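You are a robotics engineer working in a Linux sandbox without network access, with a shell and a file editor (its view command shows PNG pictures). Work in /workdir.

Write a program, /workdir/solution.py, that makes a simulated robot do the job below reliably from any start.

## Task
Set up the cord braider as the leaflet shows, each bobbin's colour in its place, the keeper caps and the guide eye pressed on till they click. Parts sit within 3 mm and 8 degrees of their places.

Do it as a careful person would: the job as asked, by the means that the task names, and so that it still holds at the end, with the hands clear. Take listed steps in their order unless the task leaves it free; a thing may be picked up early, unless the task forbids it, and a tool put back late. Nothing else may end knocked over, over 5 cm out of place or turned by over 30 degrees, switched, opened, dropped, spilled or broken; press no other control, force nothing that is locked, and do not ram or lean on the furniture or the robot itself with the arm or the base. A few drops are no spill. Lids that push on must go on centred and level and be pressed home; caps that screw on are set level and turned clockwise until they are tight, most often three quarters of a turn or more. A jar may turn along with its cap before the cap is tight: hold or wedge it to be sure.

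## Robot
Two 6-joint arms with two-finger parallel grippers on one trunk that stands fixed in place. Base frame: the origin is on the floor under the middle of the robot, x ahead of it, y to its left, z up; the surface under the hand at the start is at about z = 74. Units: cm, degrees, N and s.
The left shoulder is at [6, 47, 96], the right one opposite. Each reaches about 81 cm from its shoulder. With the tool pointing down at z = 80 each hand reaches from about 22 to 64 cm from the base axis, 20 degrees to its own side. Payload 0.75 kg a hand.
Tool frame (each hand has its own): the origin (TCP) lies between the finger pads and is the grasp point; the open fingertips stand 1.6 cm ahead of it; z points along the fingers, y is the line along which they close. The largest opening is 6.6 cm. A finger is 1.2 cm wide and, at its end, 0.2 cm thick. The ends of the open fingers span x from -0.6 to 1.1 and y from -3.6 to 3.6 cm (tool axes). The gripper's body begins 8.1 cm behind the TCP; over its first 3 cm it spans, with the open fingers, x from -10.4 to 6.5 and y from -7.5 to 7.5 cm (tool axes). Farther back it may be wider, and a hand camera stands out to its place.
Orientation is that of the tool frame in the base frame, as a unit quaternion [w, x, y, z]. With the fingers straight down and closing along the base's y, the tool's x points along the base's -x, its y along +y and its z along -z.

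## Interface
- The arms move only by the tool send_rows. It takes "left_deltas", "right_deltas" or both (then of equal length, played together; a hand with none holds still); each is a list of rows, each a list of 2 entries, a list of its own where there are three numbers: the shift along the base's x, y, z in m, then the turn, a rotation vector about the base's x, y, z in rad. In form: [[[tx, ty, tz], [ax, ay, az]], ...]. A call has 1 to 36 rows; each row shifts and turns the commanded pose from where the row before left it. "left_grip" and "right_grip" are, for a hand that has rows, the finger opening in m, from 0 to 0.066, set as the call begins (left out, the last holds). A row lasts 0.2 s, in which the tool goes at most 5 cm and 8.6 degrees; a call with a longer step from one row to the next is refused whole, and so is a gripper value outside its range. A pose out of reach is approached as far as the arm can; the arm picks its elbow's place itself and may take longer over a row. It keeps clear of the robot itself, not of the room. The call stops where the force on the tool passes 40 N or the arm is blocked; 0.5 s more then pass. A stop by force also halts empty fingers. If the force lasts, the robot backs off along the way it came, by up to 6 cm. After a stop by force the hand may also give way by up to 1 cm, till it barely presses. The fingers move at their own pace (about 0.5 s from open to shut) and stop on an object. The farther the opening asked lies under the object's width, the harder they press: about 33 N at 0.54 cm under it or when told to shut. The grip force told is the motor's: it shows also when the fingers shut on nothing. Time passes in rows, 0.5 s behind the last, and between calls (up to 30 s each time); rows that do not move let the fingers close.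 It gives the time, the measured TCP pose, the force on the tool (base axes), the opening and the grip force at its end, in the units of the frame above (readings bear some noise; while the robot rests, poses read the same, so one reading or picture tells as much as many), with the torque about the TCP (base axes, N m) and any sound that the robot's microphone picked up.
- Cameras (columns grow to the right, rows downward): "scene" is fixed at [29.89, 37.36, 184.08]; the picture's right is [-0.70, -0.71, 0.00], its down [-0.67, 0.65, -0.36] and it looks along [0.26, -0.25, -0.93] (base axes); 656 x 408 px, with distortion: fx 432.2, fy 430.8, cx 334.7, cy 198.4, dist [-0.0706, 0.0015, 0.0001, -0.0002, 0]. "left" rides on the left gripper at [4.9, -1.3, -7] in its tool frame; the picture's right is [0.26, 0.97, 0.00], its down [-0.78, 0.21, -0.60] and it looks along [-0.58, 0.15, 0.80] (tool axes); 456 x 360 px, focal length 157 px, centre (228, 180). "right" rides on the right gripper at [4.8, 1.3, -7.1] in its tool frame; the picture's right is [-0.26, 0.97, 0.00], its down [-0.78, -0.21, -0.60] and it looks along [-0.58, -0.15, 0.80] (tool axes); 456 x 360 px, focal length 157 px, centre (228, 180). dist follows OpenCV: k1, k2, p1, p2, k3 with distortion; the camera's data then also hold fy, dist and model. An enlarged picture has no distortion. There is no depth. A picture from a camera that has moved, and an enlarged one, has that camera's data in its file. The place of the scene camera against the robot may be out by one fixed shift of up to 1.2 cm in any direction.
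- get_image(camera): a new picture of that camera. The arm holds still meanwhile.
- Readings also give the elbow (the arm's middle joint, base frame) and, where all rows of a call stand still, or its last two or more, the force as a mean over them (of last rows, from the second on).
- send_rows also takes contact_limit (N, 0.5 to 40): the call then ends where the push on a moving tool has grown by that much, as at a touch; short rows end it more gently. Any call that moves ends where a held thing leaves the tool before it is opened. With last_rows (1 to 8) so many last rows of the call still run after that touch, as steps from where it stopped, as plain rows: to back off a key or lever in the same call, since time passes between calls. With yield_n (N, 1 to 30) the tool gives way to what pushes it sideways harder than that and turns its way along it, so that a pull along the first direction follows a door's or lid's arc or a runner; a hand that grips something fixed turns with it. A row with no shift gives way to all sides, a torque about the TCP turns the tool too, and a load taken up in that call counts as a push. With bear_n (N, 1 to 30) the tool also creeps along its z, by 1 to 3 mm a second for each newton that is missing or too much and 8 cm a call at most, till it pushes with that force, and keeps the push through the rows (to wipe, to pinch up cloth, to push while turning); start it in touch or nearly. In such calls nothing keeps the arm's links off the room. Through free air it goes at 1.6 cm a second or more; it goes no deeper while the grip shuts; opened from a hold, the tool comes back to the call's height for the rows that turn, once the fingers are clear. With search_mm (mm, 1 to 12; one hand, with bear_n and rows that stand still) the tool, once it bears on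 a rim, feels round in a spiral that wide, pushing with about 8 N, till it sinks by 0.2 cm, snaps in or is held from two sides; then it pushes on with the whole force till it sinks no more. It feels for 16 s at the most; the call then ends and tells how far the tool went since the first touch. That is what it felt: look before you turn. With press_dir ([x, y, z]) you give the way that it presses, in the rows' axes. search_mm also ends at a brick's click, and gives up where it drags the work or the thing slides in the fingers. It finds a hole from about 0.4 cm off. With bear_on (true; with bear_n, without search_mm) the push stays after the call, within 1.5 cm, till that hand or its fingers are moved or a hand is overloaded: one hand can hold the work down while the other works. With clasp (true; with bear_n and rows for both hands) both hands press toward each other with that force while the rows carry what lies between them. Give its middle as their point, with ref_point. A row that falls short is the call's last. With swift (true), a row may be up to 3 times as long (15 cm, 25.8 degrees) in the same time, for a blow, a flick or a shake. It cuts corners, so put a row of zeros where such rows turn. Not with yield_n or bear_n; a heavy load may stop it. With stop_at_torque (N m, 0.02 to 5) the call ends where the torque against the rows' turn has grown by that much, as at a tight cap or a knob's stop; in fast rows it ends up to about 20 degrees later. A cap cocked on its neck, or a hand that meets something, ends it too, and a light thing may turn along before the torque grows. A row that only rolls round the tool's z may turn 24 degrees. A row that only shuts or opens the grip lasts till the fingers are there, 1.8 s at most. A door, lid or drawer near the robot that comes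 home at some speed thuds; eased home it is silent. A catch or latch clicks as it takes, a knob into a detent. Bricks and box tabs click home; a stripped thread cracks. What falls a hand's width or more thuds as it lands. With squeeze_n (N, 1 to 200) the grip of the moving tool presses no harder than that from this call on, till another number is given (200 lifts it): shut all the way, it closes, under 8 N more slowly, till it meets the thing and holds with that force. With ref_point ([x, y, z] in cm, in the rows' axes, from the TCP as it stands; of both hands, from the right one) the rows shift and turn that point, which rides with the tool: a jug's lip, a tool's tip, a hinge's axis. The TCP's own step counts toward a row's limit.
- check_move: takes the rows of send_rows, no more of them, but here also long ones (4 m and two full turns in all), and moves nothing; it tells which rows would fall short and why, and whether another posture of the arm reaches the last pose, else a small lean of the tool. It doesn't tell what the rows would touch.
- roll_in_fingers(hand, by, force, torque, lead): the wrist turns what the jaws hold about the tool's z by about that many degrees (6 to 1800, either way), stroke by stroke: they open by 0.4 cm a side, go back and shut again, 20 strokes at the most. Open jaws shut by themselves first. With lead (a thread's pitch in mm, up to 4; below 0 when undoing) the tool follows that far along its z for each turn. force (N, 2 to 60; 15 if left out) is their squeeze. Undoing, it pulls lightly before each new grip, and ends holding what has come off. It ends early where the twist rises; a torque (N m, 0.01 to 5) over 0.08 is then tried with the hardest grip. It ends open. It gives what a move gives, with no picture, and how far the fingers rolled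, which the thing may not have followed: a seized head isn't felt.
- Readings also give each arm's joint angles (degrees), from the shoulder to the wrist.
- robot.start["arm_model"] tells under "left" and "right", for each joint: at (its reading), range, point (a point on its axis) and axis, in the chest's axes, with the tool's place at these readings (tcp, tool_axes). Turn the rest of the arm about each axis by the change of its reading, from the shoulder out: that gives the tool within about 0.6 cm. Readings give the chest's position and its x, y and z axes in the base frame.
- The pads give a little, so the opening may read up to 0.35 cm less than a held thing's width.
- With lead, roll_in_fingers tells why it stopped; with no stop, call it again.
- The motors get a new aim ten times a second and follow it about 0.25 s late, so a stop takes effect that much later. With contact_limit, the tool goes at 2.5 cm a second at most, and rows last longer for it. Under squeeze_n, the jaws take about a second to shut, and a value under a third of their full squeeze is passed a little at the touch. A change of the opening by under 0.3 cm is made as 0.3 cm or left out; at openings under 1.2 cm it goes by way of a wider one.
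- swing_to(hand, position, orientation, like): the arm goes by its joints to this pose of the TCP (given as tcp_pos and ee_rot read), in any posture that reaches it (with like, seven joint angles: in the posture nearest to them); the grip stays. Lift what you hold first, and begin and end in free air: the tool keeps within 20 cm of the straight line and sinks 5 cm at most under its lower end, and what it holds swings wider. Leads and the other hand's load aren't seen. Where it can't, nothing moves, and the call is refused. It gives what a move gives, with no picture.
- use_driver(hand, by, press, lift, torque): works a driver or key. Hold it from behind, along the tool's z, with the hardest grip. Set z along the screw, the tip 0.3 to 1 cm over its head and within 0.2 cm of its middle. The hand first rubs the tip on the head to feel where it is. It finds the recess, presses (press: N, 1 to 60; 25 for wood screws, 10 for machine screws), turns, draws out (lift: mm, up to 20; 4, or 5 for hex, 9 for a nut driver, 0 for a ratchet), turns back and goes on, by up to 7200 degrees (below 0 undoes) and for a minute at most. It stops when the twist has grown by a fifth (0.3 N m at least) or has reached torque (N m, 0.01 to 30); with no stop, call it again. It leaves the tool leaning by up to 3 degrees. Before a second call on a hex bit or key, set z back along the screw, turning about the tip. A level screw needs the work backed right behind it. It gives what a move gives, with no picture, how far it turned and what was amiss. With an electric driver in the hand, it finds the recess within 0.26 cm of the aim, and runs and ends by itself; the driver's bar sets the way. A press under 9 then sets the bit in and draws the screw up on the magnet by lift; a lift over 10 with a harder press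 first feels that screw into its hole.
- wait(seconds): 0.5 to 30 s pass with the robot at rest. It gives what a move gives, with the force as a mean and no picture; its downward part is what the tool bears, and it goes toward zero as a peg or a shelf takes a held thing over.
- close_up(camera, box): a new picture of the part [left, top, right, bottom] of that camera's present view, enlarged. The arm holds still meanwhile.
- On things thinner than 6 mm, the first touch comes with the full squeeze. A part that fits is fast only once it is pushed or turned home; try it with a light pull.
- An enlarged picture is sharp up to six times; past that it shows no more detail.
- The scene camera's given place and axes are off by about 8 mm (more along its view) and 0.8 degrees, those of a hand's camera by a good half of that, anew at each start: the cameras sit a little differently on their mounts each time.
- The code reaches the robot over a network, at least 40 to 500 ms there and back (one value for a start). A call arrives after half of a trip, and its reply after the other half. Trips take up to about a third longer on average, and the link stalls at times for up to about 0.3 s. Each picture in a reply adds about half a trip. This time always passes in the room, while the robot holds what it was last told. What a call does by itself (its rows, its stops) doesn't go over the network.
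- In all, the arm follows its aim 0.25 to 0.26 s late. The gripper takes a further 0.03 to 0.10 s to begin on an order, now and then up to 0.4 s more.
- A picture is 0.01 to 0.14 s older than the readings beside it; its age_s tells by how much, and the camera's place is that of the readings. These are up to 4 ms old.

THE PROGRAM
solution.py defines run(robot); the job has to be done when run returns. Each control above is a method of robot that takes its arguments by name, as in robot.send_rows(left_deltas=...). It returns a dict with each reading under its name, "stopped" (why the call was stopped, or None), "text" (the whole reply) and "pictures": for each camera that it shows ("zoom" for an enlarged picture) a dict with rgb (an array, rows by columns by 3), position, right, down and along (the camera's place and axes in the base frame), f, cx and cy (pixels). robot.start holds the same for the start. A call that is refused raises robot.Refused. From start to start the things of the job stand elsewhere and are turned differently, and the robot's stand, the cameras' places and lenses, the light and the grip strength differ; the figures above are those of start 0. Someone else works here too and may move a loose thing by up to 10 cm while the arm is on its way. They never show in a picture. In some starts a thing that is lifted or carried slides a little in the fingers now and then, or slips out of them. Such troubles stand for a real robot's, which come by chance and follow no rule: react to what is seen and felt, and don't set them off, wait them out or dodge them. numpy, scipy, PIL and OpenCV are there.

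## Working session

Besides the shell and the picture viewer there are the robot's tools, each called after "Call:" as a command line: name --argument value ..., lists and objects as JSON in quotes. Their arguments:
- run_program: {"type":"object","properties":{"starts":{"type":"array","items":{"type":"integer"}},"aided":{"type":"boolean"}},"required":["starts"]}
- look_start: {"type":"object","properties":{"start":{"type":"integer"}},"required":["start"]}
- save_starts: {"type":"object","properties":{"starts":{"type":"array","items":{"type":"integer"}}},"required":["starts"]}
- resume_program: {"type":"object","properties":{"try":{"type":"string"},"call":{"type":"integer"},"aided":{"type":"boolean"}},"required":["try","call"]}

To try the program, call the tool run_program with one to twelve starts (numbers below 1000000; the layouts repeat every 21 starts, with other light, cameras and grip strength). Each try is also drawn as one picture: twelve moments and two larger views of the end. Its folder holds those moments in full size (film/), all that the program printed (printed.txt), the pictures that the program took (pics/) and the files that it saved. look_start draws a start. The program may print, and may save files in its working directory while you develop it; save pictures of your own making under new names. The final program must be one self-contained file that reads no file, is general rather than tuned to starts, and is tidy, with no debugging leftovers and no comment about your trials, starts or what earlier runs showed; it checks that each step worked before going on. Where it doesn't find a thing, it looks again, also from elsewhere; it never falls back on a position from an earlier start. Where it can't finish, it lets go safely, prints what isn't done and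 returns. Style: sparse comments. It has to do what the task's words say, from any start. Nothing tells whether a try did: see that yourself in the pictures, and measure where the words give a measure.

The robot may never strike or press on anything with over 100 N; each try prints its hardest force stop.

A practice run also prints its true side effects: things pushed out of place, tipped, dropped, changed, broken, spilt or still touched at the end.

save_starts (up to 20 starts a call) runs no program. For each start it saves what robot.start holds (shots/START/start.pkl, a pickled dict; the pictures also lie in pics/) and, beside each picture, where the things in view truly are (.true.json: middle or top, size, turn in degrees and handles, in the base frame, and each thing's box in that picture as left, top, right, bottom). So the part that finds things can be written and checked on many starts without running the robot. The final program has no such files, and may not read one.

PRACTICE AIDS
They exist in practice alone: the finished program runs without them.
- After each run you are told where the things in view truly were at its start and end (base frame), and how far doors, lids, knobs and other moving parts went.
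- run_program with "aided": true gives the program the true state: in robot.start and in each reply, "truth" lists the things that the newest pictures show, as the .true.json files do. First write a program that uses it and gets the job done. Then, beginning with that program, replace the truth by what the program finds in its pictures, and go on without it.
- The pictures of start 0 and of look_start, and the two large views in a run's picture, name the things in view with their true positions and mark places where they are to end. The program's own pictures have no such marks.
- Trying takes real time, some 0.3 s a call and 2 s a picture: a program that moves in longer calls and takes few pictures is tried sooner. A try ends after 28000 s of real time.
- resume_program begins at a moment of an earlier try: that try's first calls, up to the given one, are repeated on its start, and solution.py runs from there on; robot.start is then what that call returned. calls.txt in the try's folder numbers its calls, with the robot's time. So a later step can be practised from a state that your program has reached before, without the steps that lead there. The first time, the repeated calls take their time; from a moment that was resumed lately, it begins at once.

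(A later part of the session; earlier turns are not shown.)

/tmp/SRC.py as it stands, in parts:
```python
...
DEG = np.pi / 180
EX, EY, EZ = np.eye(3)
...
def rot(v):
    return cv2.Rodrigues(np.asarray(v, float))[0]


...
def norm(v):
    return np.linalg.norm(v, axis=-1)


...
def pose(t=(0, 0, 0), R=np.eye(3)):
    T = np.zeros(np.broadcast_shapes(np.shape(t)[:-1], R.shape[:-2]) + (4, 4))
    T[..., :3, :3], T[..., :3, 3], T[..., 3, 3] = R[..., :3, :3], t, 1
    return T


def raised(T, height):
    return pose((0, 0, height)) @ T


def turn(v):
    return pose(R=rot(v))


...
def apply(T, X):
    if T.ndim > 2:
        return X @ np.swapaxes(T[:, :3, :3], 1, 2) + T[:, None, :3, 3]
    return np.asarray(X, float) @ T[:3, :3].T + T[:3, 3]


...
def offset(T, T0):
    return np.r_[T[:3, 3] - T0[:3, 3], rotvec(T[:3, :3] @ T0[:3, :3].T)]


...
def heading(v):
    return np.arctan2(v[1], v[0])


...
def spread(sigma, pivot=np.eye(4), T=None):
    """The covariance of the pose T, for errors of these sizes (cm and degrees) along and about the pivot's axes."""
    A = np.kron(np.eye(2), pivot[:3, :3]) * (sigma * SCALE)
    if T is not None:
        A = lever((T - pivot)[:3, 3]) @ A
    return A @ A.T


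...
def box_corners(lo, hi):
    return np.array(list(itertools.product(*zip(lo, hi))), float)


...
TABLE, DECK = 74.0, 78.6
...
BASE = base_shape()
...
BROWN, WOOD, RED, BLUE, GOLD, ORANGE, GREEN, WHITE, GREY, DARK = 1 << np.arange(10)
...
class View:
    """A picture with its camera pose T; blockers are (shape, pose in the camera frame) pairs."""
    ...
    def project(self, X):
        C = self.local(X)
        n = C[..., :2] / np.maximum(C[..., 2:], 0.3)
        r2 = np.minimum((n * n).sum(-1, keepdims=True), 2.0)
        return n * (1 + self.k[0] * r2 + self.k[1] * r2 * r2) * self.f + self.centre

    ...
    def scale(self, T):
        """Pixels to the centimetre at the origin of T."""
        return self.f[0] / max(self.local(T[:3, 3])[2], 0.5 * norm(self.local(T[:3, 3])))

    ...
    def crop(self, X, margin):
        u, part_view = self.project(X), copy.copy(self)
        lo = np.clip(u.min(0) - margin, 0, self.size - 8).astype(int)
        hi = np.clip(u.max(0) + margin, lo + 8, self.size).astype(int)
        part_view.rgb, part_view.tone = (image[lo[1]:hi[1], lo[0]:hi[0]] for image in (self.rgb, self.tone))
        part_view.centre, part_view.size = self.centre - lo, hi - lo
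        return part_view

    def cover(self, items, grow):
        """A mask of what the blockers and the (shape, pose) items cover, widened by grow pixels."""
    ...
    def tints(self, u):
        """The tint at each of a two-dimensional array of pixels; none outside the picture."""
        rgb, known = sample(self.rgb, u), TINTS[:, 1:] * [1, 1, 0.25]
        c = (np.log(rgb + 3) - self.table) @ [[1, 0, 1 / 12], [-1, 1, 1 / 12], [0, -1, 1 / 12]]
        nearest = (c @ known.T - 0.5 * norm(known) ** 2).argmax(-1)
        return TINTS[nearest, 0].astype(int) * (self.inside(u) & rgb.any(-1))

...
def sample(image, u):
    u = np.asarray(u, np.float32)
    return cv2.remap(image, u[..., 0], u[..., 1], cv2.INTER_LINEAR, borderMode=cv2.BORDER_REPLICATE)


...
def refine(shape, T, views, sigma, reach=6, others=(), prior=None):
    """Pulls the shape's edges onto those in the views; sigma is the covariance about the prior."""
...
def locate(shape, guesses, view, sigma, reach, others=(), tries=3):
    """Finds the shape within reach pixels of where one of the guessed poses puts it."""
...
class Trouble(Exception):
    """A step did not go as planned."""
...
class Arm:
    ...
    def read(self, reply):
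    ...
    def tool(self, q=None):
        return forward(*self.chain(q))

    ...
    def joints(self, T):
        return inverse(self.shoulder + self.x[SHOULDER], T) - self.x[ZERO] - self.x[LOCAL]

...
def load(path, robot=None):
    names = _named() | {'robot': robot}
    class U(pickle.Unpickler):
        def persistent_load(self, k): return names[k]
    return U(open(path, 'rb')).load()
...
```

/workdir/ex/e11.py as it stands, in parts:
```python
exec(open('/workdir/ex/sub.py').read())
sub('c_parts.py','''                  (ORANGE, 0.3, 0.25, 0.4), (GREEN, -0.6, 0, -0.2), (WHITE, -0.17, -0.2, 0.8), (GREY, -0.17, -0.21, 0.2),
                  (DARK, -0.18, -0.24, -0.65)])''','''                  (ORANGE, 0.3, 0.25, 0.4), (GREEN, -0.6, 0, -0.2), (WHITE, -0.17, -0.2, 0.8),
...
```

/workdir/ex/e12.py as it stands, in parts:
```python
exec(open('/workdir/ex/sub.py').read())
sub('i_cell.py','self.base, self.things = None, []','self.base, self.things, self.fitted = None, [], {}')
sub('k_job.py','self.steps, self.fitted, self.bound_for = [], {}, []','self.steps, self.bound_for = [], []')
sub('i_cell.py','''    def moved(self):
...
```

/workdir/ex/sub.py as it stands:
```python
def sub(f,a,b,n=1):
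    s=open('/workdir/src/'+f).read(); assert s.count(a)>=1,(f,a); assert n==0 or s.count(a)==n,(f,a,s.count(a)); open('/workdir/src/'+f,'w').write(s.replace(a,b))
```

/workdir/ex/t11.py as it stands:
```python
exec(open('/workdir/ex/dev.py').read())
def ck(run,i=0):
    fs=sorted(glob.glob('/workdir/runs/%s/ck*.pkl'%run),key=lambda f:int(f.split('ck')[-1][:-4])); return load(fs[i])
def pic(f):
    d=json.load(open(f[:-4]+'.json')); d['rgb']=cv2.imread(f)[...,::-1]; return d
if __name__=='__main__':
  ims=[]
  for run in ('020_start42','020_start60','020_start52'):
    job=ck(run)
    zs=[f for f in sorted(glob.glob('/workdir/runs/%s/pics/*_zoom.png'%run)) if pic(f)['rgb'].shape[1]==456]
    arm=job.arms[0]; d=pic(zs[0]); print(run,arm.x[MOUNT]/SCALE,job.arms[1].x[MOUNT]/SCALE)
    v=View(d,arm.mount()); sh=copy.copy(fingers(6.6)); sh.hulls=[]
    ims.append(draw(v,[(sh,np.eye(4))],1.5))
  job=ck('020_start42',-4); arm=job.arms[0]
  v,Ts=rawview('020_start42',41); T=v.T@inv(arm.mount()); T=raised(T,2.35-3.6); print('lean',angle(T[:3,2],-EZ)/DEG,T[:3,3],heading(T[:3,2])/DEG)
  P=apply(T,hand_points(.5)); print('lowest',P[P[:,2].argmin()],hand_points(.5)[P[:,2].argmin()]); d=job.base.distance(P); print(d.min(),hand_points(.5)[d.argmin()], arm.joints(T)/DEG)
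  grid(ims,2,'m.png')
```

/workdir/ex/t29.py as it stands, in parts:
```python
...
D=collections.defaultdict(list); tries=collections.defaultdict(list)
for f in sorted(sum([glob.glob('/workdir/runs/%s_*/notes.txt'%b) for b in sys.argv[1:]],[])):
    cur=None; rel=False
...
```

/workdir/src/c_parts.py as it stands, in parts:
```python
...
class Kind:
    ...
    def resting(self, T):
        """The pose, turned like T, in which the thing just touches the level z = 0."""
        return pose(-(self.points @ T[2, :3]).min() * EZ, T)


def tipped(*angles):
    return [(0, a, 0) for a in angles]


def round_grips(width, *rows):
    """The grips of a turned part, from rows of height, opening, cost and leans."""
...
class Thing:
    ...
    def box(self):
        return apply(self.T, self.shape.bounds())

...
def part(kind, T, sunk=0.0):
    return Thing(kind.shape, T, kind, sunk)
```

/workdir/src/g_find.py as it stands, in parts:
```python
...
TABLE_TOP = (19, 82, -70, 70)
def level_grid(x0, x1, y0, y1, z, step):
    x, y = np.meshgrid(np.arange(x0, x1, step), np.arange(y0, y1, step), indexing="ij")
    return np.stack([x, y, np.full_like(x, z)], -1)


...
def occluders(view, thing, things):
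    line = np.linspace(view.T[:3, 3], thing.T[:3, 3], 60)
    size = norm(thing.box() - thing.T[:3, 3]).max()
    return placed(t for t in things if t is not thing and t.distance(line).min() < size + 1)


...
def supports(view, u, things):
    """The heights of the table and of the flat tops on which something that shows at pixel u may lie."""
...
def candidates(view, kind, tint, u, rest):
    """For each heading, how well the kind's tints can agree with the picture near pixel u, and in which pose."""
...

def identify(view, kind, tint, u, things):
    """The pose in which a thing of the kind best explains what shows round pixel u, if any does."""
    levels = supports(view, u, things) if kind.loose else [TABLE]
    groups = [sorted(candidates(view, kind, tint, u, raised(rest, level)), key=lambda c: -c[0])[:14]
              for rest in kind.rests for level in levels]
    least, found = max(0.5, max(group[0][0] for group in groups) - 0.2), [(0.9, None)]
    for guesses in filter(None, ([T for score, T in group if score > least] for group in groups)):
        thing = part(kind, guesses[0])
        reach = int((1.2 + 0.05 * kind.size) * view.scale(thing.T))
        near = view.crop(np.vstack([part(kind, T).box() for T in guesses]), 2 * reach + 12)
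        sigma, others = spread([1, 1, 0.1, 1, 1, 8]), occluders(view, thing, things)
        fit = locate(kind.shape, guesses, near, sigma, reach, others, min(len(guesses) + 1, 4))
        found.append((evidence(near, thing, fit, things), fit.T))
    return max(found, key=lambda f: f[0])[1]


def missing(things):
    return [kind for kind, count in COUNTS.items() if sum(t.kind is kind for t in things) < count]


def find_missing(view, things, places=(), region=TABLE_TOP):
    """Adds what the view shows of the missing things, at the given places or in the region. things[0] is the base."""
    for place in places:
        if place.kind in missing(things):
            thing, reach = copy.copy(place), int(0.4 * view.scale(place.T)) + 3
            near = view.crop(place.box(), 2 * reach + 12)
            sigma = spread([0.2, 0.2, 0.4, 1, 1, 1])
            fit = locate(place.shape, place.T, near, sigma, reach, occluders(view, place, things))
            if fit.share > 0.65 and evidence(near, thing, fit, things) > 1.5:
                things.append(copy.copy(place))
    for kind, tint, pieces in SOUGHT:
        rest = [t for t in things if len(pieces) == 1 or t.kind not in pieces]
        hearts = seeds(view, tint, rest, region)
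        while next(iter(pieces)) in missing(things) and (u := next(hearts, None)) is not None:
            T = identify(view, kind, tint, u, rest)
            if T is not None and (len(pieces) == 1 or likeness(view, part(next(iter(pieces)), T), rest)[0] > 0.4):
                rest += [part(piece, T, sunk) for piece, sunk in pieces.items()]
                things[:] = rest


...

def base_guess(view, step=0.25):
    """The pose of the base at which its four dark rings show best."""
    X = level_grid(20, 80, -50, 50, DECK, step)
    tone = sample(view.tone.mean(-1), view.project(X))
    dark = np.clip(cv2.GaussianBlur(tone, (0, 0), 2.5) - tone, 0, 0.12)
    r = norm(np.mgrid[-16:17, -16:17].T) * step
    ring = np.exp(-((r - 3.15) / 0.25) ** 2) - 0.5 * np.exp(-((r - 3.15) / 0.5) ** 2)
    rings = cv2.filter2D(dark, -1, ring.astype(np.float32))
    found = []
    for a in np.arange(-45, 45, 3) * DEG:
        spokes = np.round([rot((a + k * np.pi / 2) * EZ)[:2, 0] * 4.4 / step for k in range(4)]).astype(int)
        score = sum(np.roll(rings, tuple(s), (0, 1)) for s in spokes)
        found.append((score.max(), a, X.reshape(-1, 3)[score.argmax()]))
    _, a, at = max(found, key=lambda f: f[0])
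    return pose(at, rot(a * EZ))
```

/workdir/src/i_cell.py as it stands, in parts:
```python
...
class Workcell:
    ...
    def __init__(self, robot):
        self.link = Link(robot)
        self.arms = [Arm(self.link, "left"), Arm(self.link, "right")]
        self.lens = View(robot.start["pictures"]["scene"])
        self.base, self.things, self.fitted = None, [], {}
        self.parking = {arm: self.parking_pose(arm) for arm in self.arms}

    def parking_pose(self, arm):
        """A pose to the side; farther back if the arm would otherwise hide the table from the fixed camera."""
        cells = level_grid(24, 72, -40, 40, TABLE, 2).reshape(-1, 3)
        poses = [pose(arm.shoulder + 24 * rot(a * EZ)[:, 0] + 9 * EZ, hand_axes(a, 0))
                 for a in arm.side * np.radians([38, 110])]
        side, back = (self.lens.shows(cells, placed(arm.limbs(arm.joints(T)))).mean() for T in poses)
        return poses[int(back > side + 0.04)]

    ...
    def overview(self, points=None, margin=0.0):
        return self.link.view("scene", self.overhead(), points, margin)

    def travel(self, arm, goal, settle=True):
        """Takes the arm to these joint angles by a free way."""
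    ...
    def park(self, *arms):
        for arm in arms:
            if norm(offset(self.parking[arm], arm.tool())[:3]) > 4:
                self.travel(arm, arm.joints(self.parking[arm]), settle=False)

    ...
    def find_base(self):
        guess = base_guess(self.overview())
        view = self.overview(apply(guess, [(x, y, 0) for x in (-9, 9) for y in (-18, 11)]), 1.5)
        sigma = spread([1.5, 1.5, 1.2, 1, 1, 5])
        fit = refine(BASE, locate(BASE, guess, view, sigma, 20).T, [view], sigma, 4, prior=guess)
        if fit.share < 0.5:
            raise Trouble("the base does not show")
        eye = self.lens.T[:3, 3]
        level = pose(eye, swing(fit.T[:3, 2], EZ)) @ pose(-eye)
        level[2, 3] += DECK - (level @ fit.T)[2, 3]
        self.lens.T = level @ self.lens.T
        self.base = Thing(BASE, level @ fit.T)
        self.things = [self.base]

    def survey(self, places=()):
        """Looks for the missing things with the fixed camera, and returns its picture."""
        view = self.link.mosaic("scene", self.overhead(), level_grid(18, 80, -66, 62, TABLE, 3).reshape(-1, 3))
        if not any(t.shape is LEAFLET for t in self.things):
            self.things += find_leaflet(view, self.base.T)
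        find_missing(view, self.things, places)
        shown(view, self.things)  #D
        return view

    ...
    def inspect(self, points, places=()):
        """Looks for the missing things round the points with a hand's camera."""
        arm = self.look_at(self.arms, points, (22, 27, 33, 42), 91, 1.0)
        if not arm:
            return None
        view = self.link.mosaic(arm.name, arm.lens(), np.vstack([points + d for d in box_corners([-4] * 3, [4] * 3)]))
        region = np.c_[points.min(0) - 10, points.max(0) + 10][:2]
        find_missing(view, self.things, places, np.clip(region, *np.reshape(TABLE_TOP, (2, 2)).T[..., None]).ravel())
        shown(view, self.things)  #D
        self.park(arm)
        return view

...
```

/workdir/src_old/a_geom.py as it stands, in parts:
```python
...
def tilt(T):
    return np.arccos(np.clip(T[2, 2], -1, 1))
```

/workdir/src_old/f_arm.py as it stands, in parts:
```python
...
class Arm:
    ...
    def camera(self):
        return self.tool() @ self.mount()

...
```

```bash
cd /workdir; cp -r src ex/src_ctx8; cat > /tmp/e.py <<'E'
exec(open('/workdir/ex/sub.py').read())
s=open('/workdir/src/g_find.py').read()
a=s.index('def base_guess(')
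s=s[:a]+'''def base_patch(view):
    """The point of the table at which the base's green and grey show most."""
    X = level_grid(20, 80, -50, 50, TABLE + 2, 1.0)
    seen = view.tints(view.project(X))
    green, grey = (cv2.GaussianBlur(np.float32(seen & tint > 0), (0, 0), 7) for tint in (GREEN, GREY | DARK))
    return X.reshape(-1, 3)[np.argmax(green * (grey + 0.05))]


def base_guesses(view, patch, step=0.25):
    """The poses of the base, near the patch, at which its four dark rings show best."""
    X = level_grid(*(patch[:2, None] + [-26, 26]).ravel(), DECK, step)
    u = view.project(X)
    tone = sample(view.tone.mean(-1), u)
    dark = np.clip(cv2.GaussianBlur(tone, (0, 0), 2.5) - tone, 0, 0.12) * (sample(view.cover([], 0), u) == 0)
    r = norm(np.mgrid[-16:17, -16:17].T) * step
    ring = np.exp(-((r - 3.15) / 0.25) ** 2) - 0.5 * np.exp(-((r - 3.15) / 0.5) ** 2)
    rings = cv2.filter2D(dark, -1, ring.astype(np.float32))
    yaws = np.arange(-45, 45, 3) * DEG
    spokes = np.round([[rot((a + k * np.pi / 2) * EZ)[:2, 0] * 4.4 / step for k in range(4)] for a in yaws]).astype(int)
    scores = np.array([sum(np.roll(rings, tuple(s), (0, 1)) for s in four) for four in spokes])
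    for _ in range(4):
        k, i, j = np.unravel_index(scores.argmax(), scores.shape)
        scores[:, norm(X - X[i, j]) < 2] = -np.inf
        yield pose(X[i, j], rot(yaws[k] * EZ))

'''
open('/workdir/src/g_find.py','w').write(s)
sub('i_cell.py','''        guess = base_guess(self.overview())
        view = self.overview(apply(guess, [(x, y, 0) for x in (-9, 9) for y in (-18, 11)]), 1.5)
        sigma = spread([1.5, 1.5, 1.2, 1, 1, 5])
        fit = refine(BASE, locate(BASE, guess, view, sigma, 20).T, [view], sigma, 4, prior=guess)
        if fit.share < 0.5:
            raise Trouble("the base does not show")
''','''        patch, sigma = base_patch(self.overview()), spread([1.5, 1.5, 1.2, 1, 1, 5])
        view = self.overview(patch + box_corners((-20, -22, 0), (20, 22, 3)))
        guess = max(base_guesses(view, patch), key=lambda T: locate(BASE, T, view, sigma, 10).share)
        view = self.overview(apply(guess, [(x, y, 0) for x in (-9, 9) for y in (-18, 11)]), 1.5)
        fit = refine(BASE, locate(BASE, guess, view, sigma, 20).T, [view], sigma, 4, prior=guess)
        if fit.share < 0.5:
            for poses in self.parking.values():
                poses.reverse()
            raise Trouble("the base does not show")
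''')
sub('i_cell.py','''        self.parking = {arm: self.parking_pose(arm) for arm in self.arms}

    def parking_pose(self, arm):
        """A pose to the side; farther back if the arm would otherwise hide the table from the fixed camera."""''','''        self.parking = {arm: self.parking_poses(arm) for arm in self.arms}

    def parking_poses(self, arm):
        """A pose to the side and one farther back, which comes first if it hides less from the fixed camera."""''')
sub('i_cell.py','        return poses[int(back > side + 0.04)]','        return poses[::-1] if back > side + 0.04 else poses')
sub('i_cell.py','''            if norm(offset(self.parking[arm], arm.tool())[:3]) > 4:
                self.travel(arm, arm.joints(self.parking[arm]), settle=False)''','''            if norm(offset(self.parking[arm][0], arm.tool())[:3]) > 4:
                self.travel(arm, arm.joints(self.parking[arm][0]), settle=False)''')
E
python /tmp/e.py; grep -n "parking" src/*.py
cat > ex/t33.py <<'E'
__name__='x'; exec(open('/workdir/ex/t11.py').read())
tr=pickle.load(open('/workdir/ex/bases2.pkl','rb'))
sigma = spread([1.5, 1.5, 1.2, 1, 1, 5])
def up(f,patch):
    d=pic(f); v=View(d); 
    u=np.clip(v.project(patch + box_corners((-20, -22, 0), (20, 22, 3))),0,v.size); k=np.clip((np.ptp(u,axis=0)/v.size).max(),1/6,1)
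    d['rgb']=cv2.resize(d['rgb'],None,fx=1/k,fy=1/k,interpolation=cv2.INTER_CUBIC)
    for key in ('f','fy','cx','cy'):
        if key in d: d[key]/=k
    w=View(d); return w.crop(patch + box_corners((-20, -22, 0), (20, 22, 3)),30),k
fs=sorted(glob.glob('/workdir/shots/*/pics/000_scene.png'))+sorted(glob.glob('/workdir/runs/02[6-9]*/pics/006_scene.png'))
for f in fs:
    n=int(f.split('/')[3].split('start')[-1])
    if n%21 not in tr: continue
    t=time.time(); p=base_patch(View(pic(f))); v,k=up(f,p)
    gs=list(base_guesses(v,p)); sh=[locate(BASE,T,v,sigma,10).share for T in gs]; g=gs[np.argmax(sh)]
    d=g[:2,3]-tr[n%21][:2]
    if norm(d)>2.5 or np.argmax(sh) or max(sh)<0.6 or n in (209,900): print(f.split('/')[3],'%.2f'%k,d,'%.0f'%(heading(g[:3,0])/DEG),np.array(sh),'%.1fs'%(time.time()-t))
E
python ex/t33.py
```

```text
src/i_cell.py:14:        self.parking = {arm: self.parking_poses(arm) for arm in self.arms}
src/i_cell.py:16:    def parking_poses(self, arm):
src/i_cell.py:54:            if norm(offset(self.parking[arm][0], arm.tool())[:3]) > 4:
src/i_cell.py:55:                self.travel(arm, arm.joints(self.parking[arm][0]), settle=False)
src/i_cell.py:73:            for poses in self.parking.values():
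10 0.42 [ 0.53 -0.17] 0 [0.32 0.51 0.24 0.22] 0.3s
11 0.42 [ 4.05 -1.97] 0 [0.82 0.29 0.3  0.27] 0.3s
15 0.43 [0.59 1.6 ] 0 [0.27 0.48 0.19 0.18] 0.3s
19 0.49 [ 4.56 -0.38] 0 [0.85 0.34 0.33 0.32] 0.3s
5 0.45 [3.09 0.94] 0 [0.41 0.27 0.22 0.21] 0.3s
9 0.34 [1.09 2.89] 0 [0.86 0.3  0.34 0.32] 0.3s
900 0.32 [-8.1  -1.19] 30 [0.2  0.15 0.17 0.16] 0.4s
907 0.46 [ 1.29 -2.65] 0 [0.24 0.43 0.17 0.17] 0.3s
910 0.45 [ 2.38 -0.65] 0 [0.6  0.33 0.24 0.22] 0.3s
911 0.47 [-1.07 -1.11] 0 [0.54 0.32 0.23 0.24] 0.3s
913 0.39 [ 2.28 -1.67] 0 [0.82 0.31 0.29 0.28] 0.3s
918 0.49 [-0.66 -2.9 ] -30 [0.16 0.17 0.16 0.19] 0.3s
027_start151 0.47 [4.04 0.1 ] 0 [0.85 0.32 0.31 0.36] 0.4s
027_start161 0.52 [-2.05  1.65] 0 [0.84 0.3  0.3  0.31] 0.4s
028_start171 0.40 [1.13 4.99] 0 [0.69 0.16 0.24 0.13] 0.4s
028_start178 0.44 [2.53 0.58] 0 [0.86 0.3  0.28 0.28] 0.4s
029_start192 0.49 [ 2.38 -2.01] 0 [0.9  0.32 0.32 0.32] 0.3s
029_start204 0.35 [2.59 0.35] 0 [0.86 0.29 0.31 0.34] 0.4s
```

```bash
cd /workdir; grep -H "TROUBLE" runs/02[4-8]*/notes.txt | sed 's/runs\///; s/\/notes.txt//' | cut -c1-130; grep -H Setback runs/029*/printed.txt | sed 's/runs\///; s/\/printed.txt//' | uniq -c | cut -c1-130; sed -n 1,101p src/a_geom.py | grep -A12 "def spread"
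```

```text
024_start89:TROUBLE the fingers did not close on the guide eye t 1102.5
024_start90:TROUBLE the fingers did not close on the guide eye t 123.1
024_start90:TROUBLE no hand can bring the guide eye to its place t 1102.6
024_start90:TROUBLE no hand can bring the guide eye to its place t 1115.4
024_start90:TROUBLE no hand can bring the guide eye to its place t 1118.7
024_start90:TROUBLE no hand can bring the guide eye to its place t 1122.0
024_start90:TROUBLE no hand can bring the guide eye to its place t 1125.3
024_start90:TROUBLE no hand can bring the guide eye to its place t 1128.6
024_start95:TROUBLE the keeper cap is not where it was t 809.5
024_start97:TROUBLE the guide eye is not where it was t 965.1
025_start105:TROUBLE the guide arch is not home t 1389.8
025_start108:TROUBLE the keeper cap does not show in the fingers t 910.1
025_start111:TROUBLE the guide eye is not where it was t 159.4
025_start111:TROUBLE the carrier cannot be brought to its place as it is held t 163.1
025_start111:TROUBLE the fingers did not close on the guide eye t 1157.1
025_start111:TROUBLE no hand can bring the guide eye to its place t 1187.7
025_start111:TROUBLE no hand can bring the guide eye to its place t 1191.8
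025_start111:TROUBLE no hand can bring the guide eye to its place t 1195.9
025_start111:TROUBLE no hand can bring the guide eye to its place t 1200.0
025_start111:TROUBLE no hand can bring the guide eye to its place t 1204.1
025_start112:TROUBLE the left hand fell short t 200.8
025_start112:TROUBLE the blue bobbin is not where it was t 632.5
026_start130:TROUBLE the arch does not show t 1283.9
026_start130:TROUBLE the arch does not show t 1288.2
026_start130:TROUBLE the arch does not show t 1367.8
026_start130:TROUBLE the arch does not show t 1372.2
026_start130:TROUBLE the arch does not show t 1459.2
026_start130:TROUBLE the arch does not show t 1467.2
026_start130:TROUBLE the arch does not show t 1548.9
026_start130:TROUBLE the arch does not show t 1553.2
026_start130:TROUBLE the arch does not show t 1635.5
026_start130:TROUBLE the arch does not show t 1643.5
026_start130:TROUBLE the arch does not show t 1737.2
026_start130:TROUBLE the arch does not show t 1741.6
026_start135:TROUBLE the carrier slipped out of the fingers t 130.0
026_start135:TROUBLE the guide eye is not home t 1328.2
026_start140:TROUBLE the keeper cap is not where it was t 750.9
026_start140:TROUBLE the guide eye is not home t 1190.2
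026_start140:TROUBLE the guide eye is not home t 1250.7
027_start130:TROUBLE something holds the right hand back t 1350.8
027_start149:TROUBLE the keeper cap is not where it was t 1071.7
027_start151:TROUBLE the guide eye is not where it was t 1218.3
028_start178:TROUBLE the carrier is not where it was t 354.2
028_start185:TROUBLE the blue bobbin is not where it was t 444.7
      2 029_start189:Setback: the carrier is not to be found.
      1 029_start189:Setback: the red bobbin is not where it was.
      1 029_start190:Setback: the blue bobbin is not where it was.
      1 029_start190:Setback: the crank slipped out of the fingers.
      5 029_start190:Setback: the crank is not to be found.
      1 029_start204:Setback: the keeper cap is not where it was.
      6 029_start209:Setback: the base does not show.
def spread(sigma, pivot=np.eye(4), T=None):
    """The covariance of the pose T, for errors of these sizes (cm and degrees) along and about the pivot's axes."""
    A = np.kron(np.eye(2), pivot[:3, :3]) * (sigma * SCALE)
    if T is not None:
        A = lever((T - pivot)[:3, 3]) @ A
    return A @ A.T
```

```bash
cd /workdir; cat src/j_skill.py
```

```text
# ---------------------------------------------------------------- taking, fitting and pressing

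STIFFNESS = np.array([160, 190, 600, 15, 75, 10]) * 100.0
SECOND_TRIES = 0.15 * np.array([(0, 0, 0), (0, 0, 0), (0, 0, 0), (1, 0, 0), (-1, 0, 0), (0, 1, 0), (0, -1, 0)])


def aligned(place, hold, near):
    """The tool pose, near the given one, that puts a part held like this at the place."""
    if not place.kind.turned:
        return max(place.T @ place.kind.turns @ inv(hold), key=lambda T: np.trace(T[:3, :3].T @ near[:3, :3]))
    R = swing(near[:3, :3] @ hold[:3, 2], place.T[:3, 2]) @ near[:3, :3]
    return pose(place.T[:3, 3] - R @ hold[:3, 3], R)


def misfit(T, place):
    """How far a part at T is beside and above the place, and by how many degrees it is turned from it."""
    turned = angle(T[:3, 2], place.T[:3, 2])
    if not place.kind.turned:
        turned = min(norm(rotvec(inv(T) @ P)) for P in place.T @ place.kind.turns)
    return norm((T - place.T)[:2, 3]), (T - place.T)[2, 3], turned / DEG


def started(thing, place):
    """Whether the part already sits on or in its place, though maybe not home."""
    beside, above, turned = misfit(thing.T, place)
    return thing.kind is place.kind and beside < 0.5 and turned < 7 and above < place.sunk - 0.2


def behind(thing, kind, way):
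    """The place from which the foot of an upright part of that kind can push the thing along the way."""
    points = apply(thing.T, thing.kind.points)
    foot = np.r_[thing.spots().mean(0)[:2], points[:, 2].min() + 0.35]
    back = next(d for d in itertools.count(1.1, 0.1) if kind.shape.distance(points - foot + d * way).min() > 0.05)
    return part(kind, pose(foot - (back + 0.6) * way))


class Handler(Workcell):
    """Moves one part at a time."""

    def __init__(self, robot):
        super().__init__(robot)
        self.attempt, self.failures = None, []

    def costs(self, arm, T, openings, place, things):
        """The handling costs of the tool poses, raised near those at which something went wrong before."""
        cost = handling_costs(arm, T, openings, place, [t for t in things if t is not place] + [self.stand()])
        for P in (P for who, P in self.failures if who is arm):
            cost += 6 * (norm((T - P)[:, :3, 3]) < 3) * ((T[:, :3, :3] * P[:3, :3]).sum((1, 2)) > 2.85)
        return cost

    def refind(self, arm, thing, T, doubt):
        seen = self.sight(arm, thing, T, doubt)
        if seen is None:
            self.things.remove(thing)
            raise Trouble("the %s is not where it was" % thing.kind.name)
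        return seen

    def take(self, arm, thing, k, grip):
        """Closes the fingers on the part, with that one of its grips in the k-th of its turns."""
        grasp, width = thing.kind.turns[k] @ thing.kind.grasps[grip], thing.kind.width[grip]
        arm.opening, seen = thing.kind.opening[grip], thing.T
        margin = (arm.opening - width) / 2
        self.park(self.other(arm))
        arm.grip(arm.opening)
        self.attempt = arm, seen @ grasp
        self.travel(arm, within_reach(arm, raised(seen @ grasp, 6)))
        for doubt, height, within in ((2.2, 2.5, 0.5), (0.6, 0.8, 0.3), (0.4, 0, 0.14)):
            if height > 2 and (gone := self.forget_moved()):
                self.attempt = None
                raise Trouble("the %s has been moved" % gone[0].kind.name)
            seen = self.refind(arm, thing, seen, doubt)
            arm.go(raised(seen @ grasp, height), min(within, margin / 2), wiggle=height > 2 or margin > 0.6)
        note(" at grasp", offset(arm.tool(), seen @ grasp) / SCALE)  #D
        hold = inv(arm.tool()) @ seen
        hold[1, 3] = inv(grasp)[1, 3]
        thing.T = seen
        self.things.remove(thing)
        arm.grip(0)
        note(" gap", arm.gap, width)  #D
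        if not -0.55 < arm.gap - width < 0.3:
            arm.grip(arm.opening)
            raise Trouble("the fingers did not close on the %s" % thing.kind.name)
        arm.held, arm.hold, self.link.clicked = thing, hold, False

    def lift(self, arm):
        """Raises the part, first drawing it out from under whatever overhangs it."""
        T, ways = arm.tool(), [d * rot(a * DEG * EZ)[:, 0] for d in (0, 1, 2) for a in range(0, 360, 30)]
        if not arm.held.sunk:
            points = apply(T @ arm.hold, arm.held.kind.points)
            swept = np.vstack([points + h * EZ for h in np.arange(1, 5, 0.5)])
            clear = clearance(np.array(ways)[:, None] + swept, np.zeros(len(swept)), self.things, 0.7)
            way = ways[np.argmax(clear - 0.25 * norm(ways))]
            if way.any():
                note(" draw out", way, clear[0], clear.max())  #D
                arm.creep(T := pose(way + 0.2 * EZ) @ T)
        arm.creep(raised(T, arm.held.sunk + 2.5))
        if not self.sight_held(arm) and not self.sight_held(arm):
            raise Trouble("the %s does not show in the fingers" % arm.held.kind.name)

    def carry(self, arm, place):
        """Takes the held part to above the place, and returns the tool pose at which it would be home."""
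        T = place.T @ place.kind.turns @ inv(arm.hold)
        cost = self.costs(arm, T, arm.opening, place, self.things)
        if not np.isfinite(cost.min()):
            raise Trouble("the %s cannot be brought to its place as it is held" % place.kind.name)
        goal = T[cost.argmin()]
        self.attempt = arm, goal
        self.travel(arm, arm.joints(raised(goal, place.sunk + 2.3)))
        return goal

    def line_up(self, arm, place, goal, observer):
        """Hovers over the place till the pictures agree, and returns the tool pose at which the part is home."""
        for _ in range(4):
            if place.sunk:
                self.sight_base(arm)
            aim = copy.copy(place)
            if place.kind is EYE and place.sunk:
                arch = next(t for t in self.things if t.kind is ARCH)
                seen = self.sight(arm, arch, arch.T, 0.5)
                if seen is None:
                    raise Trouble("the arch does not show")
                aim.T = seen @ pose(EYE_SEAT)
            if not self.sight_held(arm) and place.sunk:
                raise Trouble("the %s does not show in the fingers" % place.kind.name)
            if observer:
                self.sight_legs(arm, observer)
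            goal = aligned(aim, arm.hold, goal)
            miss = offset(raised(goal, place.sunk + 2), arm.tool())
            if norm(miss[3:]) > 9 * DEG:
                goal = self.carry(arm, place)
            else:
                arm.settle(arm.line(raised(goal, place.sunk + 2)))
            if norm(miss[:2]) < 0.5 and norm(miss[3:]) < 2 * DEG:
                break
        return goal

    def enter(self, arm, goal, depth):
        """Eases the part down; whether it has gone in, or has stopped on the rim."""
        for height in (1.4, 0.9, 0.5, 0.3, 0.3):
            arm.creep(raised(goal, depth + height))
            state("creep", arm, goal)  #D
            if height < 0.6 and norm(offset(arm.tool(), goal)[:2]) < 0.12:
                break
        for _ in range(3):
            arm.creep(raised(goal, max(depth - 1.0, -0.3)), 0.5)
            state("enter", arm, goal)  #D
            if not depth or offset(arm.tool(), goal)[2] < max(depth - 0.6, 0.62 * depth):
                return True
            if arm.force[2] > 6:
                break
        return False

    def press(self, arm, goal, snaps):
        """Pushes straight down, harder and harder, till the part clicks or, if it has no catch, is home."""
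        start, J, trim = arm.aim.copy(), jacobian(arm.q), 0
        for force in np.arange(3, 64, 3):
            trim = trim + 0.5 * np.linalg.solve(J, offset(goal, arm.tool()) * [1, 1, 0, 1, 1, 1])
            arm.send([start - force * J[2] / STIFFNESS + trim] * 3)
            state("press %d" % force, arm, goal)  #D
            home = self.link.clicked if snaps else offset(arm.tool(), goal)[2] < 0.15
            if home or arm.force[2] > (33 if snaps else 14):
                break
        arm.send(arm.ramp(start, 1.0))

    def bring(self, arm, place):
        """Carries the held part to the place and starts it in; returns the tool pose at which it is home."""
        self.park(self.other(arm))
        goal, observer = self.carry(arm, place), None
        if place.kind is ARCH:
            legs = apply(arm.tool() @ arm.hold, [(x, 0, z) for x in (-9, 9) for z in range(-1, 11)])
            observer = self.look_at([self.other(arm)], legs, (20, 24, 28, 33, 38, 45), TABLE, 0.4)
        for shift in SECOND_TRIES:
            goal = pose(shift) @ self.line_up(arm, place, goal, observer)
            if self.enter(arm, goal, place.sunk):
                return goal
            arm.settle(arm.line(raised(goal, place.sunk + 2)))
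        raise Trouble("the %s does not go in" % place.kind.name)

    def seat(self, arm, place, goal):
        """Pushes the part home and eases off. The arch has play in its sockets and is drawn upright by its eye."""
        arm.follow(raised(goal, -0.5))
        state("home", arm, goal)  #D
        if place.snaps() and not self.link.clicked or offset(arm.tool(), goal)[2] > 0.3 and place.sunk:
            self.press(arm, goal, place.snaps())
        arm.follow(raised(goal, 0.2))
        state("relaxed", arm, goal)  #D
        if place.kind is EYE and place.sunk:
            arm.go(raised(aligned(place, arm.hold, goal), 0.1), 0.08, wiggle=False)
            state("upright", arm, aligned(place, arm.hold, goal))  #D

    def leave(self, arm, place, goal):
        """Seats the part and lets go, whatever happens meanwhile; whether it then sits as it should."""
        thing, snaps = arm.held, place.snaps()
        with contextlib.suppress(Trouble):
            self.seat(arm, place, goal)
        wide = thing.kind.opening.max()
        if room(arm, arm.q[None], wide, self.things)[0] > 0.8:
            arm.opening = wide
        thing.T, thing.sunk, arm.held = place.T, place.sunk, None
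        self.things.append(thing)
        arm.grip(arm.opening)
        arm.settle(arm.line(raised(arm.tool(), min(place.sunk + 2.5, 4))))
        if place.sunk:
            self.sight_base(arm)
        if place.kind is EYE and place.sunk: self.sight(arm, thing, place.T, 0.6)  #D
        if snaps and self.link.clicked:
            return True
        seen = self.refind(arm, thing, place.T, 0.6)
        beside, above, turned = misfit(seen, place)
        if place.sunk and beside < 0.7 and above < 0.3 and turned < 4.5:
            return not snaps
        thing.T = seen
        return not place.sunk

    def shove(self, arm, thing, target):
        """Pushes the thing toward the target, in short strokes, with the foot of the held part."""
        for _ in range(10):
            self.carry(arm, behind(thing, arm.held.kind, unit(target - thing.T[:3, 3])))
            thing.T = self.refind(arm, thing, thing.T, 1.5)
            way = (target - thing.T[:3, 3]) * [1, 1, 0]
            note(" shove", thing.T[:3, 3], way)  #D
            if norm(way) < 1.5:
                break
            goal = self.bring(arm, behind(thing, arm.held.kind, unit(way)))
            arm.creep(pose(2.6 * unit(way)) @ goal)
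            state("pushed", arm, goal)  #D
            thing.T = pose(1.8 * unit(way)) @ thing.T
            arm.creep(raised(pose(2 * unit(way)) @ goal, 2.5))
```

```bash
cd /workdir; cat > /tmp/e.py <<'E'
exec(open('/workdir/ex/sub.py').read())
sub('c_parts.py','''        return pose(-(self.points @ T[2, :3]).min() * EZ, T)
''','''        return pose(-(self.points @ T[2, :3]).min() * EZ, T)

    def leanings(self):
        """Poses about 28 degrees apart, in which the thing would need another one to lean on."""
        tilts = [(tilt, way) for tilt in np.arange(20, 170, 28) * DEG
                 for way in ([0] if self.turned else np.linspace(0, 2 * np.pi, int(13 * np.sin(tilt) + 1), False))]
        return [self.resting(turn(tilt * rot(way * EZ)[:, 1])) for tilt, way in tilts]
''')
sub('g_find.py','''def identify(view, kind, tint, u, things):
    """The pose in which a thing of the kind best explains what shows round pixel u, if any does."""
    levels = supports(view, u, things) if kind.loose else [TABLE]
    groups = [sorted(candidates(view, kind, tint, u, raised(rest, level)), key=lambda c: -c[0])[:14]
              for rest in kind.rests for level in levels]
    least, found = max(0.5, max(group[0][0] for group in groups) - 0.2), [(0.9, None)]
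    for guesses in filter(None, ([T for score, T in group if score > least] for group in groups)):
        thing = part(kind, guesses[0])
        reach = int((1.2 + 0.05 * kind.size) * view.scale(thing.T))
        near = view.crop(np.vstack([part(kind, T).box() for T in guesses]), 2 * reach + 12)
        sigma, others = spread([1, 1, 0.1, 1, 1, 8]), occluders(view, thing, things)
        fit = locate(kind.shape, guesses, near, sigma, reach, others, min(len(guesses) + 1, 4))
''','''def identify(view, kind, tint, u, things, leaning):
    """The pose in which a thing of the kind best explains what shows round pixel u, if any does."""
    levels = supports(view, u, things) if kind.loose else [TABLE]
    groups = [sorted(candidates(view, kind, tint, u, raised(rest, level)), key=lambda c: -c[0])[:14]
              for rest in kind.rests + (kind.leanings() if leaning else []) for level in levels]
    groups = sorted(groups, key=lambda group: -group[0][0])[:20]
    least, found = max(0.5, groups[0][0][0] - 0.2), [(0.9, None)]
    sigma = spread([1, 1, 0.3, 10, 10, 10] if leaning else [1, 1, 0.1, 1, 1, 8])
    for guesses in filter(None, ([T for score, T in group if score > least] for group in groups)):
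        thing = part(kind, guesses[0])
        reach = int((1.2 + 0.05 * kind.size) * view.scale(thing.T))
        near = view.crop(np.vstack([part(kind, T).box() for T in guesses]), 2 * reach + 12)
        fit = locate(kind.shape, guesses, near, sigma, reach, occluders(view, thing, things), min(len(guesses) + 1, 4))
''')
sub('g_find.py','''def find_missing(view, things, places=(), region=TABLE_TOP):
    """Adds what the view shows of the missing things, at the given places or in the region. things[0] is the base."""
''','''def find_missing(view, things, places=(), strays=(), region=TABLE_TOP):
    """Adds what the view shows of the missing things, at the given places or in the region. things[0] is the base.

    The kinds among the strays may lie at any tilt.
    """
''')
sub('g_find.py','identify(view, kind, tint, u, rest)','identify(view, kind, tint, u, rest, kind in strays)')
sub('i_cell.py','self.base, self.things, self.fitted = None, [], {}','self.base, self.things, self.fitted, self.strays = None, [], {}, []')
sub('i_cell.py','find_missing(view, self.things, places)','find_missing(view, self.things, places, self.strays)')
sub('i_cell.py','''        region = np.c_[points.min(0) - 10, points.max(0) + 10][:2]
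        find_missing(view, self.things, places, np.clip(region, *np.reshape(TABLE_TOP, (2, 2)).T[..., None]).ravel())
''','''        region = np.clip(np.c_[points.min(0) - 10, points.max(0) + 10][:2], *np.reshape(TABLE_TOP, (2, 2)).T[..., None])
        find_missing(view, self.things, places, self.strays, region.ravel())
''')
sub('k_job.py','''                self.things.append(thing)

    def check''','''                self.things.append(thing)
        self.strays = [kind for kind in missing(self.things) if kind.loose]

    def check''')
E
python /tmp/e.py; cat ex/t30.py; cat runs/029_start190/calls.txt | sed -n 655,690p | cut -c1-100; ls runs/029_start190/pics | grep png | tr '\n' ' ' | grep -o "6[5-9][0-9]_[a-z]*" | tr '\n' ' '
```

```text
__name__='x'
import resource,tracemalloc
rss=lambda: resource.getrusage(resource.RUSAGE_SELF).ru_maxrss/1024
exec(open('/workdir/ex/t11.py').read())
print('import',rss())
run='028_start184'; job=ck(run,0); print('ck',rss())
fs=sorted(glob.glob('/workdir/runs/%s/pics/*.png'%run)); it=iter([f for f in fs if int(f.split('/')[-1][:3])>=9])
job.link.picture=lambda camera,box=None: pic(next(it))
tracemalloc.start()
def peak(tag):
    print(tag,'traced peak %.0f MB, maxrss %.0f, cpu %.1f'%(tracemalloc.get_traced_memory()[1]/1e6,rss(),time.process_time())); tracemalloc.reset_peak()
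job.things=job.things[:1]
view=job.link.mosaic('scene',job.overhead(),level_grid(18, 80, -66, 62, TABLE, 3).reshape(-1, 3)); peak('mosaic')
np.save('/tmp/mosaic_%s.npy'%sys.argv[1],view.rgb)
job.things+=find_leaflet(view,job.base.T); find_missing(view,job.things); peak('find'); print(len(job.things),missing(job.things))
del view
for i in (0,8,12,14):
    job=ck(run,i); job.next_route(job.open_steps()[0]); peak('route %d'%i)
655 1608.7 s send_rows
656 1610.5 s send_rows
657 1614.0 s send_rows
658 1614.5 s close_up
659 1619.0 s send_rows
660 1621.0 s send_rows
661 1625.0 s send_rows
662 1626.2 s swing_to
663 1627.5 s swing_to
664 1627.9 s get_image
665 1628.6 s get_image
666 1629.7 s close_up
667 1630.5 s close_up
668 1631.4 s close_up
669 1632.2 s close_up
670 1633.0 s close_up
671 1633.8 s close_up
672 1634.6 s close_up
673 1635.4 s close_up
674 1645.8 s send_rows
675 1646.3 s get_image
676 1647.2 s close_up
677 1647.9 s close_up
678 1648.7 s close_up
679 1649.5 s close_up
680 1650.2 s close_up
681 1651.0 s close_up
682 1657.0 s send_rows
683 1661.0 s send_rows
684 1661.4 s get_image
685 1662.2 s close_up
686 1662.9 s close_up
687 1663.8 s close_up
688 1664.5 s close_up
689 1665.3 s close_up
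690 1666.1 s close_up
657_zoom 659_zoom 660_zoom 661_zoom 688_zoom 692_scene 693_zoom 695_zoom 697_zoom 
```

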